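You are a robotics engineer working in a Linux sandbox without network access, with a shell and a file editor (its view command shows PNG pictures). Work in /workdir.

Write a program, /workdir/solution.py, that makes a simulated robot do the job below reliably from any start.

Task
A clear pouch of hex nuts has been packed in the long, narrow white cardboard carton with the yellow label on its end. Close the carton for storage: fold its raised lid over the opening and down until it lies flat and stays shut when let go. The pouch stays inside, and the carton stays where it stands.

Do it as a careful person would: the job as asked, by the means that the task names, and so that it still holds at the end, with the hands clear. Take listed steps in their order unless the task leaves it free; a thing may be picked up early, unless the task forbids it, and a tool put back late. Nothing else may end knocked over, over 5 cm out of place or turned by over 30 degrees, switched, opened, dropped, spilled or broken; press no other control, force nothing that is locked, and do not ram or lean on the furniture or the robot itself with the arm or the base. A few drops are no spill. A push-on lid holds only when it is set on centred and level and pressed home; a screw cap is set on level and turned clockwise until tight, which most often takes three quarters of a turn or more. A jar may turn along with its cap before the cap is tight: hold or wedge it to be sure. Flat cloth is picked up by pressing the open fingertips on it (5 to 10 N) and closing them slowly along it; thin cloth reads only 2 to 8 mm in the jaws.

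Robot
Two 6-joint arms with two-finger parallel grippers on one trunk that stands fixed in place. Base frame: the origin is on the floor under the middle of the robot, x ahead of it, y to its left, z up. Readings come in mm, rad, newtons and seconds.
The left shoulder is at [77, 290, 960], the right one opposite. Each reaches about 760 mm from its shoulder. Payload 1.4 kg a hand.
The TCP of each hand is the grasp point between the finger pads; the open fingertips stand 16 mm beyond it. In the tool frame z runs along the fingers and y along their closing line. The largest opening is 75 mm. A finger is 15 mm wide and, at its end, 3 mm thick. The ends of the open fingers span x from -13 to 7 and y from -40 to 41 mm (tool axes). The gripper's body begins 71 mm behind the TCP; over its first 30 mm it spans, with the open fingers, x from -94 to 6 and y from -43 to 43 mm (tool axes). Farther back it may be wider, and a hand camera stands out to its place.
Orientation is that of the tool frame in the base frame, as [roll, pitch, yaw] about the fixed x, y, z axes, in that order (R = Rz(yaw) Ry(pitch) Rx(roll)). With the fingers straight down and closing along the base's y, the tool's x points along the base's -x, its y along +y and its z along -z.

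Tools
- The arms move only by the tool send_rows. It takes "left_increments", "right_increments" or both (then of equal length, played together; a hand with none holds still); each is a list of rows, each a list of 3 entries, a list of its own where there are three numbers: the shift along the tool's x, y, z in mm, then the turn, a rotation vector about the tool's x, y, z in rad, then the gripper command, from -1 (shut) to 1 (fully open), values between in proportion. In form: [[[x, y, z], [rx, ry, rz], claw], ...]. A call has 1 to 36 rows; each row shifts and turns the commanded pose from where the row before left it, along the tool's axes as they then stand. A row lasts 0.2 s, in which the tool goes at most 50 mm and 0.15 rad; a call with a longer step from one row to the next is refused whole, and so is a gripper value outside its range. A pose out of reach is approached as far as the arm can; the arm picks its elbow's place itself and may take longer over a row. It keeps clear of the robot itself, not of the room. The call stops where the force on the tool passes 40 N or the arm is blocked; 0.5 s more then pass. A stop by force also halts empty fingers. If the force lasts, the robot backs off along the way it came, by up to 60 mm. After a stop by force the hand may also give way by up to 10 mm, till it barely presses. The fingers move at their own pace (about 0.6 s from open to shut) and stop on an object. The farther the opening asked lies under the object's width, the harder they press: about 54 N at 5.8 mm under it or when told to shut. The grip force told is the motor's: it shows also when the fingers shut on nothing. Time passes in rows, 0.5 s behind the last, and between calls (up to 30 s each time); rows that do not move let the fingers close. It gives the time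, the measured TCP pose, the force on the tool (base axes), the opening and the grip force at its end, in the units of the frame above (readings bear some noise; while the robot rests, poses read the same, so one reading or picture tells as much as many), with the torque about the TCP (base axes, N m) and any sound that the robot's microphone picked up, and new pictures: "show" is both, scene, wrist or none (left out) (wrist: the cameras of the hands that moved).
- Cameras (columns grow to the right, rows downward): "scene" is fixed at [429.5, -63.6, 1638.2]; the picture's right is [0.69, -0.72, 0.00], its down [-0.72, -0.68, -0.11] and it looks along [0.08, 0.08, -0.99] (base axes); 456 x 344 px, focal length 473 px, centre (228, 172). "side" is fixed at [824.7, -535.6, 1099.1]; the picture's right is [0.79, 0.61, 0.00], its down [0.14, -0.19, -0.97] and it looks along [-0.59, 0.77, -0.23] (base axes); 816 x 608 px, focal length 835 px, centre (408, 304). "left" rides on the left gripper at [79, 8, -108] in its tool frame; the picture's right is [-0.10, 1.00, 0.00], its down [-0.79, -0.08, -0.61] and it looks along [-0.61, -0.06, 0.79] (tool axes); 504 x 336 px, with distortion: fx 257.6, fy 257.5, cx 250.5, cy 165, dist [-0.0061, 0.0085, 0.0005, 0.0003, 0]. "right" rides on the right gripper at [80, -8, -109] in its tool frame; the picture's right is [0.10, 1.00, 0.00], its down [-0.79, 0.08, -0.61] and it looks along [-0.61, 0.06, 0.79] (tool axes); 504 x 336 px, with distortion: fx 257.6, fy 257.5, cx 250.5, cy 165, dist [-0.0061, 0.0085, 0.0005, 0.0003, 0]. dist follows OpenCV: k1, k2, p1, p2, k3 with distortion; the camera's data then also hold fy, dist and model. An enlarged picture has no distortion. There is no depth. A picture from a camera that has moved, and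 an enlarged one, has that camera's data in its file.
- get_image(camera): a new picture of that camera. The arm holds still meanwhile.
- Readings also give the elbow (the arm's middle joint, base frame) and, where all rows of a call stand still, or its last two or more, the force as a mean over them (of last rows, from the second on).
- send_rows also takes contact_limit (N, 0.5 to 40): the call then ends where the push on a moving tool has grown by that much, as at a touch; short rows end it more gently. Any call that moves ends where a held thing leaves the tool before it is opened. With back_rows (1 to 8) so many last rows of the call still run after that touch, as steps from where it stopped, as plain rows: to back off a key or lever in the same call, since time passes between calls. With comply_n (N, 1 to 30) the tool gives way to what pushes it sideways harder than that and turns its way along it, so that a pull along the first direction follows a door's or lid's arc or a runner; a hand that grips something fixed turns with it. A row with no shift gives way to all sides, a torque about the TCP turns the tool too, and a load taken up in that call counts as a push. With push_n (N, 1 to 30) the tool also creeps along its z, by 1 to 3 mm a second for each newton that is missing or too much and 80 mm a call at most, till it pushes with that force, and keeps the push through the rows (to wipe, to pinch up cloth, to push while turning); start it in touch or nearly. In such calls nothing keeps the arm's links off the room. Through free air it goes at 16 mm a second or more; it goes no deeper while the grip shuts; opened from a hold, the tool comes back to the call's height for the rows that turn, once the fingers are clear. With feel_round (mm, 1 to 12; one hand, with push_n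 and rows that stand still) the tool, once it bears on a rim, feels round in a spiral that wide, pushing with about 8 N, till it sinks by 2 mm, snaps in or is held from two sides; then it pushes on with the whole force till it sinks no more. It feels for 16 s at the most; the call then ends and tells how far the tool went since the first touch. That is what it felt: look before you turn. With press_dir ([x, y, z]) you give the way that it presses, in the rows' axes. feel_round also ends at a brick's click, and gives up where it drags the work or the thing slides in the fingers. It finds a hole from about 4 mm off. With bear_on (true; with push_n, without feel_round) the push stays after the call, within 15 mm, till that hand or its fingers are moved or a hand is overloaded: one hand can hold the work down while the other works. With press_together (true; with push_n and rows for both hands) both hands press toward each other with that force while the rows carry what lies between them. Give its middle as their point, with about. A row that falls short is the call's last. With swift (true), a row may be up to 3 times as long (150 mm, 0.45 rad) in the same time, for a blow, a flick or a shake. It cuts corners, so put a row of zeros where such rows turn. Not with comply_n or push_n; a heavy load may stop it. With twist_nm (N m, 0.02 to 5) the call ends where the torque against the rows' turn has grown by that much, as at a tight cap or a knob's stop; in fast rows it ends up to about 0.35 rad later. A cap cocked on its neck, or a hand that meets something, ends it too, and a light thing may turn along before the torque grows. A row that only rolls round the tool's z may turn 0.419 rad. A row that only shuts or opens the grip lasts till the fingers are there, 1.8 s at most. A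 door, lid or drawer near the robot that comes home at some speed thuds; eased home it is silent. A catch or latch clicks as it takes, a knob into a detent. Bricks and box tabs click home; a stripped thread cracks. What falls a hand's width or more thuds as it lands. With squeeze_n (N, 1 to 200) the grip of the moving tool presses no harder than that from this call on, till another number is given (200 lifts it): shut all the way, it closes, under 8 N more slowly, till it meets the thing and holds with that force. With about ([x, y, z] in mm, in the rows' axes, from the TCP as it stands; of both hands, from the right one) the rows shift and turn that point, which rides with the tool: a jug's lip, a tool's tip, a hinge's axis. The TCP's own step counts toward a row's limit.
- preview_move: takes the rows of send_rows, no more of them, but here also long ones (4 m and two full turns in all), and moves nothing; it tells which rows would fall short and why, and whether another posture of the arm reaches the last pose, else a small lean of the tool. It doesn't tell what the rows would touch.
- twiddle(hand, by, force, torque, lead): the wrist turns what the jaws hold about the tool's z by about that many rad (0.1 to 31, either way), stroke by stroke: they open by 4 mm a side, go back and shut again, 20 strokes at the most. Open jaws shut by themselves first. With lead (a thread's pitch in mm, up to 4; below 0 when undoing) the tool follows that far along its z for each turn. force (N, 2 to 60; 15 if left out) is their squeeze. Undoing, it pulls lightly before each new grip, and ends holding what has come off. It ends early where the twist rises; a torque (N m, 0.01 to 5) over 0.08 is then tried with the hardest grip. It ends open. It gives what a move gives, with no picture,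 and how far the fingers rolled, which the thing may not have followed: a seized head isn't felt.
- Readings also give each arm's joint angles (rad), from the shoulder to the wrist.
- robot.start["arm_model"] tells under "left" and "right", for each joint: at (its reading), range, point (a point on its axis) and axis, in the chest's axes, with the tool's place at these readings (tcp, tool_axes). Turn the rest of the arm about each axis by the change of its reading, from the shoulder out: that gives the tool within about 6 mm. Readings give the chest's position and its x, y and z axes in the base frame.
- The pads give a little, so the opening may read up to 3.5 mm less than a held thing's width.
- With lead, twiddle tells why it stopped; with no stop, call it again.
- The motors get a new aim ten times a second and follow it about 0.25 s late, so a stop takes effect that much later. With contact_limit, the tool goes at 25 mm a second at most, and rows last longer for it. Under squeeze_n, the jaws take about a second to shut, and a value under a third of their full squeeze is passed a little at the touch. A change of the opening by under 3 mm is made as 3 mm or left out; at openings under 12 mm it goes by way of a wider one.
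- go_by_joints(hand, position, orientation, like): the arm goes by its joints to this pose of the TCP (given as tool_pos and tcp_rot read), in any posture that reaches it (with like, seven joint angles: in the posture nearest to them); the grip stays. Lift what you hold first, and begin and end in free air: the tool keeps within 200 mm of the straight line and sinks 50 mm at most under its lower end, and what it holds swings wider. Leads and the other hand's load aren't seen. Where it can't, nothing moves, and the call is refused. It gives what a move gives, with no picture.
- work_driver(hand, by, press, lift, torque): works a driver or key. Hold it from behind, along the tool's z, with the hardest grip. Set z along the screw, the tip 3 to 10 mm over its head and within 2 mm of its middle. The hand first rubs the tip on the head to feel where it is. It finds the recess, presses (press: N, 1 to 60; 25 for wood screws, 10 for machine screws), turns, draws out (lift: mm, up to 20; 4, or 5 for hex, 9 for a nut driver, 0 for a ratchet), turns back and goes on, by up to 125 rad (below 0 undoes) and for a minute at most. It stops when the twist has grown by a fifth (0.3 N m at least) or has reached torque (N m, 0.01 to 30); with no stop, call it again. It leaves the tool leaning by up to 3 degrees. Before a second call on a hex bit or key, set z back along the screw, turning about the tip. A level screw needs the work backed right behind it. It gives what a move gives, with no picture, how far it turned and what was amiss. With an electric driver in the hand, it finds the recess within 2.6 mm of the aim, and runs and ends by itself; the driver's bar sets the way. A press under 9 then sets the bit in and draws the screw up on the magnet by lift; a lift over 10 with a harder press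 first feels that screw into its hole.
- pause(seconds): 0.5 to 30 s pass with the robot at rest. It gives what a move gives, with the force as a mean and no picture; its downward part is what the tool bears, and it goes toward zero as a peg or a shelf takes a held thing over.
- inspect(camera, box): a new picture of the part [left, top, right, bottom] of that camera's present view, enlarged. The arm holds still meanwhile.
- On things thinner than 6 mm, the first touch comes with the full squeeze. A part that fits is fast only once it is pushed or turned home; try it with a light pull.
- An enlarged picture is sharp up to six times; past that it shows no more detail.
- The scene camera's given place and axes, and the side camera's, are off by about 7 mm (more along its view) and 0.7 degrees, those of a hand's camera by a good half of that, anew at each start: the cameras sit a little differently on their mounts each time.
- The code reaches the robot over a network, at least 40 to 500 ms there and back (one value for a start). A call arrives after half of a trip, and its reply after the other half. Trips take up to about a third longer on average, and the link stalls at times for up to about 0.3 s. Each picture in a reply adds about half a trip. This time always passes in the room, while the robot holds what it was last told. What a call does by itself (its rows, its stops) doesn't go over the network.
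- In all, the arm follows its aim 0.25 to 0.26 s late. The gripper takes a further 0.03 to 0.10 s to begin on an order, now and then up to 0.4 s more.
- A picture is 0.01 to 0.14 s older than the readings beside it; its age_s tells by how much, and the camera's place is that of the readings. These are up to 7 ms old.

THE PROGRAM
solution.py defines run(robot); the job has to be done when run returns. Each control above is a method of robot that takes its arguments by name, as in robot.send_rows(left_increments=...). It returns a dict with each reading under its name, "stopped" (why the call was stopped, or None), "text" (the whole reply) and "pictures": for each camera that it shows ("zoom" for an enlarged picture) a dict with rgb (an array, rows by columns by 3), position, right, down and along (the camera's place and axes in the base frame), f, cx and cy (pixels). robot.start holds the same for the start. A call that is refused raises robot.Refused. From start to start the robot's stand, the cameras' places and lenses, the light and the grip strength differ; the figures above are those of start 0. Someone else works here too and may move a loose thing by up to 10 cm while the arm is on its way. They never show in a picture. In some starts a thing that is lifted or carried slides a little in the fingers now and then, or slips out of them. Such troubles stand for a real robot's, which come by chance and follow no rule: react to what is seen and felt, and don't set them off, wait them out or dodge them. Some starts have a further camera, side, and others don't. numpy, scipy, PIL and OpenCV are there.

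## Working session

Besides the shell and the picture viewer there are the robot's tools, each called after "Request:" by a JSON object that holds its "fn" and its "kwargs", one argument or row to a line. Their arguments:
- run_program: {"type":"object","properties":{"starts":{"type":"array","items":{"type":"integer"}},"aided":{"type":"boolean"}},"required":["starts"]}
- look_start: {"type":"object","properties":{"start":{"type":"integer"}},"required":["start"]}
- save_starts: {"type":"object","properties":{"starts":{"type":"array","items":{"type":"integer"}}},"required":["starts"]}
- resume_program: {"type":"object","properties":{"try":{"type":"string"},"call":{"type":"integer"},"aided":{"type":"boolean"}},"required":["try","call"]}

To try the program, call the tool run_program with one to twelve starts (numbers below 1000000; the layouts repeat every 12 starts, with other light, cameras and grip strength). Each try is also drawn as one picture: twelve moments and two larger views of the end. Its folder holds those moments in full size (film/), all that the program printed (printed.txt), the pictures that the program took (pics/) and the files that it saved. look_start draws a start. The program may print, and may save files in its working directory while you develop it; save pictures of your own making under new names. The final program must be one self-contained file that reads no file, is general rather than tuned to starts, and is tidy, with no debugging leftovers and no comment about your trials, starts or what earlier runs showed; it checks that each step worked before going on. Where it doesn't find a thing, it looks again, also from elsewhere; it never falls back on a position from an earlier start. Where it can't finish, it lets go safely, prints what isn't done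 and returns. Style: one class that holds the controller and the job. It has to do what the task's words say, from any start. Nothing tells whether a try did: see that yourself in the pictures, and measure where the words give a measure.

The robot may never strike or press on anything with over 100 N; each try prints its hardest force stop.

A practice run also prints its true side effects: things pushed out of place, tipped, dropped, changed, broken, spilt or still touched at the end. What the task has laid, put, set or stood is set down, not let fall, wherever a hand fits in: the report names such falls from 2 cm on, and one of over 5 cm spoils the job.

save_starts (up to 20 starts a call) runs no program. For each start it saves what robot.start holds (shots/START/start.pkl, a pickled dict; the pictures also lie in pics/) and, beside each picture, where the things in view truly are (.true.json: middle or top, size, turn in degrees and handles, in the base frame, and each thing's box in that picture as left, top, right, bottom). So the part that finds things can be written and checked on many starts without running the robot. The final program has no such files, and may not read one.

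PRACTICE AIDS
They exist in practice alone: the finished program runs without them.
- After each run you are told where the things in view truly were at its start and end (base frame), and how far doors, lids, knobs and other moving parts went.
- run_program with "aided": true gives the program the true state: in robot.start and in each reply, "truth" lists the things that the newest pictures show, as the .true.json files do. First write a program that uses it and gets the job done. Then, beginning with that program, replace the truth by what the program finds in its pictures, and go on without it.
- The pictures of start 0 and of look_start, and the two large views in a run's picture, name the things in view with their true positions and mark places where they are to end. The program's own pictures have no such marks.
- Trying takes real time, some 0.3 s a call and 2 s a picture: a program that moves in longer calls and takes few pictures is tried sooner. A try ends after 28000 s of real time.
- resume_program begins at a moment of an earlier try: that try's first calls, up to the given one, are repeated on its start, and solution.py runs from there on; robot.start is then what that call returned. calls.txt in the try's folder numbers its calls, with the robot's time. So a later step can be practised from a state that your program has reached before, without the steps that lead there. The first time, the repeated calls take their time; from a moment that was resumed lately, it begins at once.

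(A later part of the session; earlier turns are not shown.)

Request:
{"fn": "run_program", "kwargs": {
  "starts": [0,1,5],
  "aided": true
}}

```text
start 0: the program ran to its end; ended at 243 s after 99 calls; force stops 0; side effects: none; picture: runs/008_start0/film.png
truly, at the start (base frame, mm): carton lid middle [591.0, -5.0, 844.0], turned to 110.0 degrees (shut 0.0, open 240.0); gun lever middle [504.0, 123.0, 753.0], turned to -0.0 degrees (shut 0.0, open 20.0); green tie wire middle [505.0, 71.0, 758.0]; red marked die middle [491.0, -237.0, 757.0], turned -90.0 degrees; wire hook middle [529.0, 163.0, 751.0], turned -56.0 degrees; outer fold of the carton lid middle [589.0, 1.0, 891.0], turned to 0.7 degrees (shut -58.0, open 150.0); termination gun middle [522.0, 127.0, 753.0], turned -90.0 degrees; orange marked die middle [491.0, -273.0, 757.0], turned -90.0 degrees; red jumper wire middle [531.0, -89.0, 745.0]; crimp tool handle middle [539.0, -217.0, 759.0], turned to -0.0 degrees (shut 0.0, open 13.0); clamp screw middle [547.0, 251.0, 756.0], turned to -0.0 degrees (shut 0.0, open 360.0); yellow marked die middle [490.0, -348.0, 757.0], turned -90.0 degrees; crimp gauge middle [566.0, -240.0, 753.0], turned -84.0 degrees; phone carton middle [593.0, -71.0, 775.0], turned -90.0 degrees; crimp tool case middle [527.0, -306.0, 755.0], turned -90.0 degrees; locator die middle [482.0, -387.0, 757.0], turned -90.0 degrees
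truly, at the end (base frame, mm): carton lid middle [589.0, -58.0, 808.0], turned to 0.1 degrees (shut 0.0, open 240.0); yellow marked die middle [490.0, -348.0, 757.0], turned -90.0 degrees; orange marked die middle [491.0, -273.0, 757.0], turned -90.0 degrees; locator die middle [482.0, -387.0, 757.0], turned -90.0 degrees; red marked die middle [491.0, -237.0, 757.0], turned -90.0 degrees; crimp tool case middle [527.0, -306.0, 755.0], turned -90.0 degrees; spare screw packet middle [517.0, -422.0, 757.0], turned -90.0 degrees; clamp screw middle [547.0, 251.0, 756.0], turned to -0.0 degrees (shut 0.0, open 360.0); small hex key middle [493.0, -452.0, 752.0], turned -90.0 degrees; crimp tool handle middle [539.0, -217.0, 759.0], turned to -0.0 degrees (shut 0.0, open 13.0); wire hook middle [529.0, 163.0, 751.0], turned -56.0 degrees; crimp ram middle [555.0, -405.0, 758.0], slid to -0.0 (shut 0.0, open 4.0); gun lever middle [504.0, 123.0, 753.0], turned to -0.0 degrees (shut 0.0, open 20.0); crimp tool middle [572.0, -305.0, 759.0], turned -90.0 degrees; crimp gauge middle [566.0, -240.0, 753.0], turned -84.0 degrees; green tie wire middle [505.0, 71.0, 758.0]
truly, parts that move: carton lid turns from 0 (shut) to 240 (open) degrees: 110 at the start, 0.1 to 110 on the way, 0.1 at the end; gun lever turns from 0 (shut) to 20 (open) degrees: -0 at the start, -0 to -0 on the way, -0 at the end; outer fold of the carton lid turns from -58 (shut) to 150 (open) degrees: 0.7 at the start, -58.5 to 0.7 on the way, -58.5 at the end; crimp tool handle turns from 0 (shut) to 13 (open) degrees: -0 at the start, -0 to -0 on the way, -0 at the end; clamp screw turns from 0 (shut) to 360 (open) degrees: -0 at the start, -0 to -0 on the way, -0 at the end; crimp ram slides from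 0 (shut) to 4 (open) mm: -0 at the start, -0 to -0 on the way, -0 at the end; gun lever turns from 0 (shut) to 20 (open) degrees: -0 at the start, -0 to -0 on the way, -0 at the end; gun lever turns from 0 (shut) to 20 (open) degrees: -0 at the start, -0 to -0 on the way, -0 at the end
Setback: the lid's outer fold stays bent
Setback: the lid's outer fold stays bent
The carton is shut.

start 1: the program ran to its end; ended at 83 s after 34 calls; force stops 0; side effects: none; picture: runs/008_start1/film.png
truly, at the start (base frame, mm): carton lid middle [641.0, 95.0, 844.0], turned to 110.0 degrees (shut 0.0, open 240.0); red marked die middle [541.0, -137.0, 757.0], turned -90.0 degrees; orange marked die middle [541.0, -173.0, 757.0], turned -90.0 degrees; yellow marked die middle [540.0, -248.0, 757.0], turned -90.0 degrees; green tie wire middle [555.0, 171.0, 758.0]; gun lever middle [554.0, 223.0, 753.0], turned to -0.0 degrees (shut 0.0, open 20.0); locator die middle [532.0, -287.0, 757.0], turned -90.0 degrees; crimp tool handle middle [589.0, -118.0, 759.0], turned to -0.0 degrees (shut 0.0, open 13.0); crimp tool case middle [577.0, -206.0, 755.0], turned -90.0 degrees; outer fold of the carton lid middle [639.0, 101.0, 891.0], turned to 0.7 degrees (shut -58.0, open 150.0); wire hook middle [579.0, 263.0, 751.0], turned -56.0 degrees; termination gun middle [572.0, 227.0, 753.0], turned -90.0 degrees; crimp gauge middle [616.0, -140.0, 753.0], turned -84.0 degrees; red jumper wire middle [581.0, 11.0, 745.0]; spare screw packet middle [567.0, -322.0, 757.0], turned -90.0 degrees; crimp tool middle [622.0, -205.0, 759.0], turned -90.0 degrees
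truly, at the end (base frame, mm): carton lid middle [641.0, 41.0, 810.0], turned to 3.0 degrees (shut 0.0, open 240.0); locator die middle [532.0, -287.0, 757.0], turned -90.0 degrees; yellow marked die middle [540.0, -248.0, 757.0], turned -90.0 degrees; small hex key middle [543.0, -352.0, 752.0], turned -90.0 degrees; spare screw packet middle [567.0, -322.0, 757.0], turned -90.0 degrees; gun lever middle [554.0, 223.0, 753.0], turned to -0.0 degrees (shut 0.0, open 20.0); orange marked die middle [541.0, -173.0, 757.0], turned -90.0 degrees; wire hook middle [579.0, 263.0, 751.0], turned -56.0 degrees; green tie wire middle [555.0, 171.0, 758.0]; red marked die middle [541.0, -137.0, 757.0], turned -90.0 degrees; clamp screw middle [597.0, 351.0, 756.0], turned to -0.0 degrees (shut 0.0, open 360.0); crimp tool case middle [577.0, -206.0, 755.0], turned -90.0 degrees; crimp ram middle [605.0, -305.0, 758.0], slid to -0.0 (shut 0.0, open 4.0); termination gun middle [572.0, 227.0, 753.0], turned -90.0 degrees; crimp tool middle [622.0, -205.0, 759.0], turned -90.0 degrees; crimp tool handle middle [589.0, -118.0, 759.0], turned to -0.0 degrees (shut 0.0, open 13.0)
truly, parts that move: carton lid turns from 0 (shut) to 240 (open) degrees: 110 at the start, 3 to 110 on the way, 3 at the end; gun lever turns from 0 (shut) to 20 (open) degrees: -0 at the start, -0 to -0 on the way, -0 at the end; crimp tool handle turns from 0 (shut) to 13 (open) degrees: -0 at the start, -0 to -0 on the way, -0 at the end; outer fold of the carton lid turns from -58 (shut) to 150 (open) degrees: 0.7 at the start, -46.6 to 0.7 on the way, -46.4 at the end; clamp screw turns from 0 (shut) to 360 (open) degrees: -0 at the start, -0 to -0 on the way, -0 at the end; crimp ram slides from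 0 (shut) to 4 (open) mm: -0 at the start, -0 to -0 on the way, -0 at the end; gun lever turns from 0 (shut) to 20 (open) degrees: -0 at the start, -0 to -0 on the way, -0 at the end; gun lever turns from 0 (shut) to 20 (open) degrees: -0 at the start, -0 to -0 on the way, -0 at the end
The carton is shut.

start 5: the program ran to its end; ended at 140 s after 56 calls; force stops 0; side effects: none; picture: runs/008_start5/film.png
truly, at the start (base frame, mm): carton lid middle [591.0, 45.0, 844.0], turned to 110.0 degrees (shut 0.0, open 240.0); green tie wire middle [505.0, 121.0, 758.0]; gun lever middle [504.0, 173.0, 753.0], turned to -0.0 degrees (shut 0.0, open 20.0); outer fold of the carton lid middle [589.0, 51.0, 891.0], turned to 0.7 degrees (shut -58.0, open 150.0); wire hook middle [529.0, 213.0, 751.0], turned -56.0 degrees; termination gun middle [522.0, 177.0, 753.0], turned -90.0 degrees; red marked die middle [491.0, -187.0, 757.0], turned -90.0 degrees; red jumper wire middle [531.0, -39.0, 745.0]; clamp screw middle [547.0, 301.0, 756.0], turned to -0.0 degrees (shut 0.0, open 360.0); orange marked die middle [491.0, -223.0, 757.0], turned -90.0 degrees; phone carton middle [593.0, -21.0, 775.0], turned -90.0 degrees; crimp tool handle middle [539.0, -167.0, 759.0], turned to -0.0 degrees (shut 0.0, open 13.0); yellow marked die middle [490.0, -298.0, 757.0], turned -90.0 degrees; gun lever middle [643.0, 184.0, 753.0], turned to -0.0 degrees (shut 0.0, open 20.0); crimp tool case middle [527.0, -255.0, 755.0], turned -90.0 degrees; bench clamp middle [618.0, 297.0, 757.0], turned -90.0 degrees
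truly, at the end (base frame, mm): carton lid middle [592.0, -9.0, 808.0], turned to 0.1 degrees (shut 0.0, open 240.0); locator die middle [482.0, -337.0, 757.0], turned -90.0 degrees; yellow marked die middle [490.0, -298.0, 757.0], turned -90.0 degrees; orange marked die middle [491.0, -223.0, 757.0], turned -90.0 degrees; small hex key middle [493.0, -402.0, 752.0], turned -90.0 degrees; spare screw packet middle [517.0, -372.0, 757.0], turned -90.0 degrees; red marked die middle [491.0, -187.0, 757.0], turned -90.0 degrees; crimp tool case middle [527.0, -256.0, 755.0], turned -90.0 degrees; gun lever middle [504.0, 173.0, 753.0], turned to -0.0 degrees (shut 0.0, open 20.0); clamp screw middle [547.0, 301.0, 756.0], turned to -0.0 degrees (shut 0.0, open 360.0); wire hook middle [529.0, 213.0, 751.0], turned -56.0 degrees; crimp ram middle [555.0, -354.0, 758.0], slid to -0.0 (shut 0.0, open 4.0); green tie wire middle [505.0, 121.0, 758.0]; crimp tool handle middle [539.0, -167.0, 759.0], turned to -0.0 degrees (shut 0.0, open 13.0); crimp tool middle [572.0, -255.0, 759.0], turned -90.0 degrees; termination gun middle [522.0, 177.0, 753.0], turned -90.0 degrees
truly, parts that move: carton lid turns from 0 (shut) to 240 (open) degrees: 110 at the start, 0.1 to 110.6 on the way, 0.1 at the end; gun lever turns from 0 (shut) to 20 (open) degrees: -0 at the start, -0 to -0 on the way, -0 at the end; outer fold of the carton lid turns from -58 (shut) to 150 (open) degrees: 0.7 at the start, -58.5 to 0.7 on the way, -58.5 at the end; clamp screw turns from 0 (shut) to 360 (open) degrees: -0 at the start, -0 to -0 on the way, -0 at the end; crimp tool handle turns from 0 (shut) to 13 (open) degrees: -0 at the start, -0 to -0 on the way, -0 at the end; gun lever turns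 from 0 (shut) to 20 (open) degrees: -0 at the start, -0 to -0 on the way, -0 at the end; gun lever turns from 0 (shut) to 20 (open) degrees: -0 at the start, -0 to -0 on the way, -0 at the end; clamp pad slides from 12 (shut) to -36 (open) mm: -0 at the start, -0 to -0 on the way, -0 at the end
Setback: the lid's outer fold stays bent
The carton is shut.
```

```bash
cd /workdir; ls; cat main.py
```

```text
dbg.py
devtail.py
kin.py
lib.py
main.py
mk.sh
pics
runs
shots
solution.py
start0
tile.py
tmp
vision.py
"""Closes the long white carton.

The lid is a main panel with a narrow outer fold that is bent inward. The hand irons that fold
straight in a loose pinch, so that the lid covers the whole opening, then folds the lid over with
its shut fingers and presses it home. The carton is found, followed and checked by fitting its
shape to the pictures.
"""
from types import SimpleNamespace

import cv2
import numpy as np
from scipy.ndimage import gaussian_filter1d, map_coordinates
from scipy.spatial.transform import Rotation

# The carton in its own frame (mm): the origin is the middle of the lid's hinge, u runs along the
# hinge away from the label, v from the opening across the hinge, w up.
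NEAR, FAR, FRONT, BACK, RIM, FOOT = -121.0, 125.5, -101.5, -1.4, 0.5, -68.0
PANEL, FOLD = 78.0, 24.5     # widths of the lid's main panel and of its outer fold
RAISED, BENT = 110.0, 58.0   # about how the open lid and its fold stand (degrees)
BENCHES = (740.0, 700.0, 780.0)  # heights at which the carton is looked for

# A state of the carton: the hinge's middle (mm), its heading, the lid's angle (0 is shut) and the
# fold's bend (0 is straight), then the rotation vector by which the hand truly lies off its
# reading (all in degrees).
PLACE, YAW, LID, BEND, LEAN = slice(0, 3), 3, 4, 5, slice(6, 9)

# How far a state may be off: from afar, at the hand's first look, after a move, after a nudge.
AFAR = np.array([20, 20, 15, 6, 12, 12, 0.01, 0.01, 0.01])
FIRST = np.array([15, 15, 15, 0.7, 5, 8, 3.5, 3.5, 3.5])
MOVED = np.array([7, 7, 7, 0.3, 4, 6, 2, 2, 2])
NUDGED = np.array([4, 4, 4, 0.3, 3, 5, 1, 1, 1])

OPEN = 75.0                          # the jaws' widest opening
PINCH_GAP = 5.0                      # wider than the card: the pinch irons it but does not hold it
FINGERTIP = np.array([5.0, 0.0, 16.0])  # the lowest point of the tilted fingers, in tool axes
DOWN = np.diag([-1.0, 1.0, -1.0])    # the tool's axes with the fingers straight down
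SIDES = {'left': 1, 'right': -1}


def turn(axis, degrees):
    return Rotation.from_euler(axis, degrees, degrees=True).as_matrix()


def rotation(vector):
    return Rotation.from_rotvec(vector, degrees=True).as_matrix()


def rotation_vector(matrix):
    return Rotation.from_matrix(matrix).as_rotvec(degrees=True)


def with_lid(state, angle, bend):
    state = state.copy()
    state[[LID, BEND]] = angle, bend
    return state


# ---------------------------------------------------------------------------- the carton's shape

def spread(quad, across, along):
    """Points spread evenly over a face."""
    a, b, c, d = quad
    return np.array([(1 - t) * (a + s * (b - a)) + t * (d + s * (c - d))
                     for s in (np.arange(across) + 0.5) / across
                     for t in (np.arange(along) + 0.5) / along])


def carton_shape():
    """Faces, short pieces of edge and marks. A point is (u, v, w, way along panel, along fold)."""
    def body(u, v, w):
        return np.array([u, v, w, 0.0, 0.0])

    def lid(u, way):
        return np.array([u, 0.0, 0.0, min(way, PANEL), max(way - PANEL, 0.0)])

    plan = [(NEAR, BACK), (NEAR, FRONT), (FAR, FRONT), (FAR, BACK)]
    rim = [body(u, v, RIM) for u, v in plan]
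    foot = [body(u, v, FOOT) for u, v in plan]
    walls = [[rim[i - 1], rim[i], foot[i], foot[i - 1]] for i in range(4)]
    panel = [lid(NEAR + 1, 0), lid(NEAR + 1.5, PANEL), lid(FAR - 8.5, PANEL), lid(FAR - 1, 0)]
    fold = [panel[1], lid(NEAR + 2, PANEL + FOLD), lid(FAR - 11, PANEL + FOLD), panel[2]]
    label = [body(NEAR, v, w) for v, w in ((-4, -67), (-4, -21.5), (-75, -21.5), (-75, -67))]

    lines = [(ring[i - 1], ring[i]) for ring in (rim, foot) for i in range(4)]
    lines += list(zip(rim, foot)) + [(label[1], label[2]), (label[2], label[3])]
    lines += [(ring[i], ring[i + 1]) for ring in (panel, fold) for i in range(3)]
    edges = []
    for a, b in lines:
        cuts = np.linspace(a, b, max(2, round(np.linalg.norm(b - a) / 18)) + 1)
        edges += zip(cuts, cuts[1:])
    return SimpleNamespace(
        faces=np.array(walls + [panel, fold]), edges=np.array(edges), label=spread(label, 4, 4),
        tape=np.linspace(body(-24, FRONT + 1, RIM + 1), body(4, FRONT + 1, RIM + 1), 5),
        lid=np.vstack([spread(panel, 4, 9), spread(fold, 1, 9)]), opening=spread(rim, 4, 9))


SHAPE = carton_shape()


def placed(points, states):
    """Where the points (..., 5) lie in each of the states: (states, ..., 3)."""
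    yaw, angle, bend = np.radians(states[:, [YAW, LID, BEND]]).T
    axes = np.zeros((len(states), 5, 3))
    axes[:, :3] = np.eye(3)
    for row, slant in ((3, angle), (4, angle - bend)):
        axes[:, row, 1], axes[:, row, 2] = -np.cos(slant), np.sin(slant)
    axes = axes @ Rotation.from_rotvec(np.outer(yaw, [0, 0, -1])).as_matrix()
    world = points.reshape(-1, 5) @ axes + states[:, None, PLACE]
    return world.reshape(len(states), *points.shape[:-1], 3)


# -------------------------------------------------------------------------------------- pictures

def make_view(picture):
    """A picture's camera, with maps of what it shows that are free of the light's strength and cast."""
    view = SimpleNamespace(
        eye=np.array(picture['position'], float), pivot=np.array(picture['position'], float),
        axes=np.array([picture['right'], picture['down'], picture['along']], float).T,
        focal=np.array([picture['f'], picture.get('fy', picture['f'])]),
        centre=np.array([picture['cx'], picture['cy']]) - 0.5, edge_maps={})
    rgb = picture['rgb']
    if picture.get('dist') is not None:
        lens = np.eye(3)
        lens[[0, 1], [0, 1]], lens[:2, 2] = view.focal, view.centre
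        rgb = cv2.undistort(rgb, lens, np.array(picture['dist'], float))
    view.free = np.zeros(rgb.shape[:2], np.uint8)
    view.free[4:-4, 4:-4] = 1

    log = np.log(cv2.GaussianBlur(rgb.astype(np.float32), (0, 0), 0.8) + 12)
    light, tint = log.mean(axis=2), log[..., :2] - log[..., 1:]
    bright, cast = tint[light >= np.median(light)], np.zeros(2, np.float32)
    for reach in (0.3, 0.2, 0.1, 0.1):
        neutral = bright[np.linalg.norm(bright - cast, axis=1) < reach]
        cast = np.median(neutral, axis=0) if len(neutral) else cast
    tint = tint - cast
    view.channels = np.dstack([light, 0.8 * tint])
    view.slopes = [cv2.Sobel(view.channels, cv2.CV_32F, *way, scale=1 / 8) for way in ((1, 0), (0, 1))]
    view.yellow = np.clip((tint[..., 1] - 1.5 * np.abs(tint[..., 0]) - 0.1) / 0.25, 0, 1)
    view.pale = np.exp(-(tint ** 2).sum(axis=2) / 0.25 ** 2)
    view.pale *= np.clip((light - np.percentile(light, 92) + 1.3) / 0.4, 0, 1)
    rough = cv2.GaussianBlur(np.hypot(view.slopes[0][..., 0], view.slopes[1][..., 0]), (0, 0), 1.5)
    view.blank = view.pale * np.exp(-(rough / 0.035) ** 2)
    return view


def pixels(view, seen):
    """The pixels of points given in the camera's axes."""
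    return seen[..., :2] / np.maximum(seen[..., 2:], 5) * view.focal + view.centre


def cells(view, spots):
    height, width = view.free.shape
    return (np.clip(spots[..., 1] + 0.5, 0, height - 1).astype(int),
            np.clip(spots[..., 0] + 0.5, 0, width - 1).astype(int))


def sample(image, spots):
    return map_coordinates(image, (spots[..., 1], spots[..., 0]), order=1, mode='nearest')


def mount_error(view, tcp, axes):
    """How far a hand's camera sits off its given place along the jaws, by the open fingers' edges."""
    shifts, found = np.arange(-12, 12, 0.25), []
    for side in (-1, 1):
        edge = np.linspace([-15, side * OPEN / 2, 12], [-34, side * OPEN / 2, -20], 24)
        edges = edge - np.outer(shifts, [0, 1, 0])[:, None]
        spots = pixels(view, (tcp + edges @ axes.T - view.eye) @ view.axes)
        darkening = -side * sample(view.slopes[0][..., 0], spots)
        found.append(shifts[np.sqrt(np.maximum(darkening, 0)).mean(axis=1).argmax()])
    return np.mean(found) if abs(found[0] - found[1]) < 0.15 * OPEN else None


def hide_hand(view, tcp, axes):
    """Leaves out the part of a hand camera's picture that the open hand covers."""
    finger = np.array([(-13, 37, 16), (7, 37, 16), (7, 41, 16), (-13, 41, 16),
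                       (-70, 37, -70), (-12, 37, -70), (-12, 84, -70), (-70, 84, -70)])
    body = np.array([(x, y, z) for x in (-94, 0) for y in (-70, 70) for z in (-52, -90)])
    hand = np.zeros_like(view.free)
    for part in (finger, finger * [1, -1, 1], body):
        outline = pixels(view, (tcp + part @ axes.T - view.eye) @ view.axes)
        cv2.fillConvexPoly(hand, cv2.convexHull(outline.round().astype(np.int32)), 1)
    view.free[cv2.dilate(hand, np.ones((11, 11), np.uint8)) > 0] = 0


def edge_maps(view, blur):
    """How well an edge of each of 16 directions is borne out at each pixel."""
    if blur not in view.edge_maps:
        across = np.array([np.linalg.norm(np.cos(a) * view.slopes[1] - np.sin(a) * view.slopes[0], axis=2)
                           for a in np.arange(16) * np.pi / 16], np.float32)
        strength = np.maximum(across - 1.5 * np.roll(across, 8, axis=0), 0) / (across + 0.03)
        view.edge_maps[blur] = np.array([cv2.GaussianBlur(s * view.free, (0, 0), blur) for s in strength])
    return view.edge_maps[blur]


# ------------------------------------------------------------------ fitting the shape to a picture

def project(view, points, states):
    world = placed(points.reshape(-1, 5), states) - view.pivot
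    seen = world @ (rotation(states[:, LEAN]) @ view.axes) + (view.pivot - view.eye) @ view.axes
    return pixels(view, seen).reshape(len(states), *points.shape[:-1], 2)


def unhidden(view, points, state):
    """Those of the points, or of the pieces of edge, that no face of the carton hides."""
    eye = view.pivot + rotation(state[LEAN]) @ (view.eye - view.pivot)
    rays = placed(points.mean(axis=1) if points.ndim == 3 else points, state[None])[0] - eye
    free = np.ones(len(points), bool)
    for a, b, _, d in placed(SHAPE.faces, state[None])[0]:
        normal = np.cross(b - a, d - a)
        normal /= np.linalg.norm(normal)
        depth = rays @ normal
        share = ((a - eye) @ normal) / np.where(np.abs(depth) < 1e-9, 1e-9, depth)
        hit = (eye + share[:, None] * rays - a) @ np.linalg.pinv(np.array([b - a, d - a]))
        behind = (share > 0) & ((1 - share) * np.abs(depth) > 3)
        free &= ~(behind & np.all((hit > 0) & (hit < 1), axis=1))
    return points[free]


def mean_over(view, image, points, states, unseen):
    """The mean of a map over the points, for each state; those out of sight count as `unseen`."""
    if len(points) == 0:
        return np.full(len(states), unseen)
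    at = cells(view, project(view, points, states))
    return np.where(view.free[at], image[at], unseen).mean(axis=1)


def rate(view, states, like, blur):
    """How well each state matches the picture; what is hidden is taken from the state `like`."""
    ends = project(view, unhidden(view, SHAPE.edges, like), states)
    step = ends[:, :, 1] - ends[:, :, 0]
    way = np.round(np.arctan2(step[..., 1], step[..., 0]) * 16 / np.pi).astype(int) % 16
    at = cells(view, (ends[:, :, 0] + ends[:, :, 1]) / 2)
    edges = np.where(view.free[at], edge_maps(view, blur)[(way, *at)], 0.12).mean(axis=1)
    near_yellow = cv2.dilate(view.yellow, np.ones((2 * blur + 1, 2 * blur + 1), np.uint8))
    return (edges
            + 0.3 * mean_over(view, view.pale, np.vstack([SHAPE.opening, SHAPE.lid]), states, 0.6)
            + 0.15 * mean_over(view, view.yellow, unhidden(view, SHAPE.label, like), states, 0.0)
            + 0.05 * mean_over(view, near_yellow, SHAPE.tape, states, 0.0))


def profiles(view, state, reach):
    """The visible pieces of edge, their normals, and the contrast up to `reach` pixels beside them."""
    pieces = unhidden(view, SHAPE.edges, state)
    ends = project(view, pieces, state[None])[0]
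    step = ends[:, 1] - ends[:, 0]
    length = np.linalg.norm(step, axis=1)
    keep = (length > 2.5) & view.free[cells(view, ends)].all(axis=1)
    normals = step[keep, ::-1] * [-1, 1] / length[keep, None]
    along = ends[keep, None, 0] + np.linspace(0.05, 0.95, 7)[:, None] * step[keep, None]
    grid = along[:, :, None] + np.arange(-reach - 1, reach + 2)[:, None] * normals[:, None, None]
    values = np.stack([sample(view.channels[..., c], grid) for c in range(3)], axis=-1).mean(axis=1)
    contrast = np.linalg.norm(values[:, 2:] - values[:, :-2], axis=2) / 2
    contrast *= view.free[cells(view, grid[:, 3, 1:-1])]
    return pieces[keep].mean(axis=1), normals, gaussian_filter1d(contrast, 0.8, axis=1)


def refine(view, state, guess, doubt):
    """Draws a state's edges onto the picture's, and tells how well it then fits."""
    fit = SimpleNamespace(state=state.copy(), found=0.0, merit=-np.inf, slack=np.diag(doubt ** 2.0))
    for reach in (7, 7, 5, 5, 4, 4, 4):
        points, normals, contrast = profiles(view, fit.state, reach)
        if len(points) < 20:
            fit.found = 0.0
            return fit
        offsets = np.arange(-reach, reach + 1)
        peak = np.argmax(np.sqrt(contrast) * np.exp(-0.5 * (offsets / (0.8 * reach)) ** 2), axis=1)
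        crest = contrast ** 4 * (np.abs(offsets - offsets[peak, None]) <= 1) + 1e-20
        miss = crest @ offsets / crest.sum(axis=1)
        strength = contrast[np.arange(len(peak)), peak]
        fit.found = np.mean((strength > 0.012) & (np.abs(miss) < 1.5))
        varied = project(view, points, fit.state + np.vstack([np.zeros(9), 0.1 * np.eye(9)]))
        effect = ((varied[1:] - varied[0]) * normals).sum(axis=2).T / 0.1
        change = np.zeros(9)
        for _ in range(4):
            outlier = (1 + ((miss - effect @ change) / (0.3 * reach)) ** 2) ** 2
            weighted = effect.T * (0.45 * strength / (strength + 0.02) / outlier)
            fit.slack = np.linalg.inv(weighted @ effect + np.diag(doubt ** -2.0))
            change = fit.slack @ (weighted @ miss + (guess - fit.state) / doubt ** 2)
        fit.state += change
    fit.merit = (rate(view, fit.state[None], fit.state, 1)[0] + 0.3 * fit.found
                 - 0.002 * (((fit.state - guess) / doubt) ** 2).sum())
    return fit


def best(fits):
    return max(fits, key=lambda fit: fit.merit)


def fit_near(view, guess, doubt):
    """The best fit within some `doubt` of a guess: random search, refining, then hops from the best."""
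    random, fits = np.random.default_rng(0), []
    for _ in range(6):
        cloud = guess + doubt * random.standard_normal((2500, 9))
        for blur in (6, 4, 3, 2, 2):
            rating = rate(view, cloud, guess, blur) - 0.002 * (((cloud - guess) / doubt) ** 2).sum(axis=1)
            elite = cloud[np.argsort(-rating)[:40]]
            a, b, c = elite[random.integers(0, len(elite), (3, 600))]
            cloud = np.vstack([elite, a + 0.4 * (b - c)])
        fits.append(refine(view, elite[0], guess, doubt))
    for _ in range(20):
        top = best(fits)
        hop = 6 * np.linalg.cholesky(top.slack) @ random.standard_normal(9)
        fits.append(refine(view, top.state + np.clip(hop, -2 * doubt, 2 * doubt), guess, doubt))
    return best(fits)


def search(view, bench, angle, bend, rejected):
    """The best fit anywhere before the robot, away from the rejected places; None if there is none."""
    x, y = np.meshgrid(np.arange(380, 860, 6.0), np.arange(-420, 420, 6.0))
    middles = np.column_stack([x.ravel(), y.ravel(), np.full(x.size, bench - FOOT)])
    seen = (middles - view.eye) @ view.axes
    paleness = np.mean([view.pale[cells(view, pixels(view, seen + [18 * i - 36, 18 * j - 36, 0] @ view.axes))]
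                        for i, j in np.ndindex(5, 5)], axis=0)
    middles = middles[(paleness > 0.5) & (view.free[cells(view, pixels(view, seen))] > 0)]
    starts = []
    for yaw in np.arange(-60, 61, 3.0):
        states = np.zeros((len(middles), 9))
        states[:, PLACE] = middles - turn('z', yaw) @ [0, FRONT / 2, 0]
        states[:, [YAW, LID, BEND]] = yaw, angle, bend
        for place in rejected:
            states = states[np.linalg.norm(states[:, :2] - place[:2], axis=1) > 60]
        if len(states):
            rating = rate(view, states, np.r_[600, 0, states[0, 2:]], 2)
            starts.append((rating.max(), states[rating.argmax()]))
    starts.sort(key=lambda start: -start[0])
    return best([refine(view, state, state, AFAR) for _, state in starts[:10]]) if starts else None


# ----------------------------------------------------------------------------------------- the job

class CartonCloser:
    """Holds the robot's controller and does the job. A step that fails raises RuntimeError."""

    def __init__(self, robot):
        self.robot = robot
        self.reading = robot.start
        self.aim = {hand: self.pose(hand) for hand in SIDES}
        self.gap = {hand: OPEN for hand in SIDES}
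        self.mount_errors = {hand: [] for hand in SIDES}
        self.hand = 'left'
        self.carton = with_lid(np.zeros(9), RAISED, BENT)
        self.raised = RAISED     # the lid's angle when it was last seen standing
        self.rejected = []       # places that the hand's camera found no carton at
        self.at_work = False     # whether the hand is down by the carton

    # ---- moving

    def pose(self, hand):
        return (np.array(self.reading[hand + '_tool_pos'], float),
                Rotation.from_euler('xyz', self.reading[hand + '_tcp_rot']).as_matrix())

    def row(self, hand, shift=(0, 0, 0), spin=(0, 0, 0)):
        return [[float(s) for s in shift], np.radians(spin).tolist(), float(2 * self.gap[hand] / OPEN - 1)]

    def send(self, hand, rows, **options):
        for first in range(0, len(rows), 36):
            self.reading = self.robot.send_rows(**{hand + '_increments': rows[first:first + 36]}, **options)
            trouble = self.reading['stopped'] or ('out of reach' in self.reading['text'] and 'out of reach')
            if trouble:
                self.aim[hand] = self.pose(hand)
                raise RuntimeError(f'the {hand} hand stopped: {trouble}')

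    def move(self, *poses, step=30, hand=None):
        """Goes through the poses in straight lines, by at most `step` mm a row."""
        hand, rows = hand or self.hand, []
        for goal, goal_axes in poses:
            place, axes = self.aim[hand]
            shift, spin = goal - place, rotation_vector(axes.T @ goal_axes)
            count = int(max(np.linalg.norm(shift) / step, np.linalg.norm(spin) / 6)) + 1
            rows += [self.row(hand, shift / count @ axes @ rotation(spin * i / count), spin / count)
                     for i in range(count)]
            self.aim[hand] = goal, goal_axes
        self.send(hand, rows)

    def settle(self, goal):
        """Aims beyond a pose until the soft joints have truly brought the hand there."""
        for _ in range(6):
            (place, axes), (aim, aim_axes) = self.pose(self.hand), self.aim[self.hand]
            shift, spin = goal[0] - place, rotation_vector(goal[1] @ axes.T)
            if abs(shift @ axes[:, 1]) < 0.8 and np.linalg.norm(shift) < 3 and np.linalg.norm(spin) < 0.7:
                return
            self.move((aim + 0.8 * shift, rotation(0.8 * spin) @ aim_axes))

    def jaws(self, *gaps):
        """Takes the jaws through these openings, a row each, and waits for them."""
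        rows = []
        for gap in gaps + gaps[-1:] * 4:
            self.gap[self.hand] = gap
            rows.append(self.row(self.hand))
        self.send(self.hand, rows)

    def at(self, u, angle, radius, roll, tilt=40, point=np.zeros(3)):
        """The pose that puts a point of the tool `radius` from the hinge at a lid's `angle`.

        The fingers point along the hinge, `tilt` up from straight down, with the hand rolled over
        to the lid's outer side by `roll`.
        """
        heading = turn('z', self.carton[YAW])
        axes = heading @ turn('x', -roll) @ DOWN @ turn('y', -tilt)
        spot = self.carton[PLACE] + heading @ turn('x', 90 - angle) @ [u, 0, radius]
        return spot - axes @ point, rotation(self.carton[LEAN]).T @ axes

    def jaw_pose(self, u):
        """A pose with the middle plane of the jaws through the hinge and the middle of the fold."""
        angle = self.carton[LID] - 0.12 * self.carton[BEND]
        return self.at(u, angle, PANEL - 3, angle - 90)

    def overlook(self):
        """A pose above the lid's height, from which the hand's camera sees all of the carton."""
        return self.at(NEAR - 110, 95, 155, 5, tilt=18)

    def park(self, hand, out=310):
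        self.move((np.array([290.0, SIDES[hand] * out, 1000.0]), DOWN @ turn('y', -10)), hand=hand, step=40)

    def withdraw(self):
        """Lets go, and backs out along the hinge and up."""
        if self.at_work:
            self.at_work = False
            if 0 < self.gap[self.hand] < OPEN:
                self.jaws(OPEN)
            place, axes = self.aim[self.hand]
            back = turn('z', self.carton[YAW]) @ [-1, 0, 0]
            way = max(0, 60 - NEAR - (place - self.carton[PLACE]) @ back)
            self.move((place + [0, 0, 20], axes), (place + [0, 0, 20] + way * back, axes), self.overlook(),
                      step=20)
            self.jaws(OPEN)

    # ---- looking

    def hand_view(self, hand):
        self.send(hand, [self.row(hand)], show='wrist')
        view, (tcp, axes) = make_view(self.reading['pictures'][hand]), self.pose(hand)
        error = mount_error(view, tcp, axes)
        if error is not None:
            self.mount_errors[hand].append(error)
        view.eye += axes[:, 1] * np.median(self.mount_errors[hand] or [0])
        view.pivot = tcp
        hide_hand(view, tcp, axes)
        return view

    def fixed_view(self, camera):
        return make_view(self.robot.get_image(camera=camera)['pictures'][camera])

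    def look(self, doubt, *guesses, label=True):
        """Fits the carton anew to the hand's picture, which has to show its yellow label if asked."""
        view = self.hand_view(self.hand)
        fit = best([fit_near(view, guess, doubt) for guess in guesses or [self.carton]])
        yellow = mean_over(view, view.yellow, SHAPE.label, fit.state[None], 0.5)[0]
        if fit.found < 0.6 or (label and yellow < 0.6):
            raise RuntimeError('the hand camera does not show the carton where it was expected')
        self.carton = fit.state
        return view

    def views(self):
        """One view of the bench after another, each from elsewhere or with the arms elsewhere."""
        for out in (310, 420):
            for hand in SIDES:
                self.park(hand, out)
            yield self.fixed_view('scene')
        for hand in SIDES:
            self.park(hand, 120)
            yield self.hand_view(hand)
            self.park(hand)
        if 'side' in self.robot.start['pictures']:
            yield self.fixed_view('side')

    # ---- the steps

    def find(self):
        """Finds the carton from afar, and makes sure of it by its label with the nearer hand."""
        lid, rejected = self.carton[[LID, BEND]], []
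        for bench in BENCHES:
            for view in self.views():
                fit = search(view, bench, *lid, rejected)
                if fit is None or fit.found < 0.5:
                    continue
                self.carton = fit.state
                self.hand = 'left' if fit.state[1] > -120 else 'right'
                for hand in SIDES:
                    self.park(hand)
                try:
                    self.move(self.overlook())
                    self.look(FIRST)
                    return
                except RuntimeError as trouble:
                    print('Looking again:', trouble)
                    rejected = [fit.state[PLACE]]
        self.carton = with_lid(self.carton, *lid)
        raise LookupError('the carton was not found')

    def straddle(self):
        """Brings the open jaws about the lid, their middle plane truly through the hinge."""
        self.at_work = True
        self.move(self.jaw_pose(NEAR - 55))
        self.settle(self.jaw_pose(NEAR - 55))
        self.look(MOVED)
        self.move(self.jaw_pose(NEAR + 60), step=15)
        for _ in range(6):
            self.settle(self.jaw_pose(NEAR + 60))
            self.look(NUDGED, label=False)
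            (tcp, axes), lean = self.pose(self.hand), rotation(self.carton[LEAN])
            across = lean @ axes[:, 1]
            hinge = turn('z', self.carton[YAW])[:, 0]
            beside = (self.carton[PLACE] + (NEAR + 60) * hinge - tcp) @ across
            askew = np.degrees(hinge @ across)
            if abs(beside) < 1.5 and abs(askew) < 1 and np.linalg.norm(self.jaw_pose(NEAR + 60)[0] - tcp) < 6:
                return
        if abs(beside) > 4 or abs(askew) > 2.5:
            raise RuntimeError('the jaws could not be lined up with the hinge')

    def straighten(self):
        """Irons the bend out of the lid's outer fold."""
        self.straddle()
        for gap in (PINCH_GAP, PINCH_GAP - 1, PINCH_GAP - 2):
            before = self.carton
            self.jaws(55, 40, *np.linspace(30, gap, 8))
            self.jaws(15, 30, OPEN)
            flat = with_lid(before, before[LID] - 0.12 * before[BEND], 4)
            self.look(NUDGED * [1, 1, 1, 1, 1.5, 2.5, 1, 1, 1], before, flat, label=False)
            self.raised = self.carton[LID]
            if self.carton[BEND] < 12:
                return
        raise RuntimeError("the lid's outer fold stays bent")

    def fold_down(self):
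        """Folds the lid over the opening with the shut fingers, and presses it home."""
        def fingertip(angle, u=NEAR + 75, radius=64):
            return self.at(u, angle, radius, 20, 42, FINGERTIP)

        self.at_work = True
        behind = self.raised + 32
        self.move(self.jaw_pose(NEAR - 55), step=20)
        self.jaws(0.0)
        self.move(fingertip(behind, NEAR - 45, 72), fingertip(behind, radius=72), step=20)
        self.move(*[fingertip(angle) for angle in np.linspace(behind, 18, 26)], step=10)
        self.carton = with_lid(self.carton, 0, 0)
        self.press(fingertip(0, radius=68))

    def press(self, touch):
        """Lowers the hand in small steps to about the pose `touch`, until the lid holds it back."""
        def lag():
            return self.pose(self.hand)[0][2] - self.aim[self.hand][0][2]

        self.move((touch[0] + [0, 0, 12], touch[1]), step=3)
        free_lag = lag()
        for height in np.arange(9 - free_lag, -16 - free_lag, -3):
            self.move((touch[0] + [0, 0, height], touch[1]), step=1.5)
            if lag() > free_lag + 5:
                return
        raise RuntimeError('the fingers did not meet the lid')

    def check_shut(self):
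        """With the hand off it, the lid has to lie level with the rim and hide the inside."""
        self.withdraw()
        self.robot.pause(seconds=1.5)
        view = self.look(MOVED)
        covered = mean_over(view, view.blank, SHAPE.opening, self.carton[None], 0.7)[0]
        if covered < 0.7 or abs(self.carton[LID]) > 4:
            self.carton = with_lid(self.carton, self.raised, 0)
            raise RuntimeError('the lid does not lie flat')

    def run(self):
        for attempt in range(4):
            try:
                self.find()
                self.raised = max(self.carton[LID], 90)
                if self.carton[LID] > 70 and self.carton[BEND] > 12:
                    self.straighten()
                self.fold_down()
                self.check_shut()
                print('The carton is shut.')
                break
            except (RuntimeError, LookupError, self.robot.Refused) as trouble:
                print('Setback:', trouble)
                self.withdraw()
        else:
            print('Not done: the carton could not be closed.')
        self.park(self.hand)


def run(robot):
    CartonCloser(robot).run()
```

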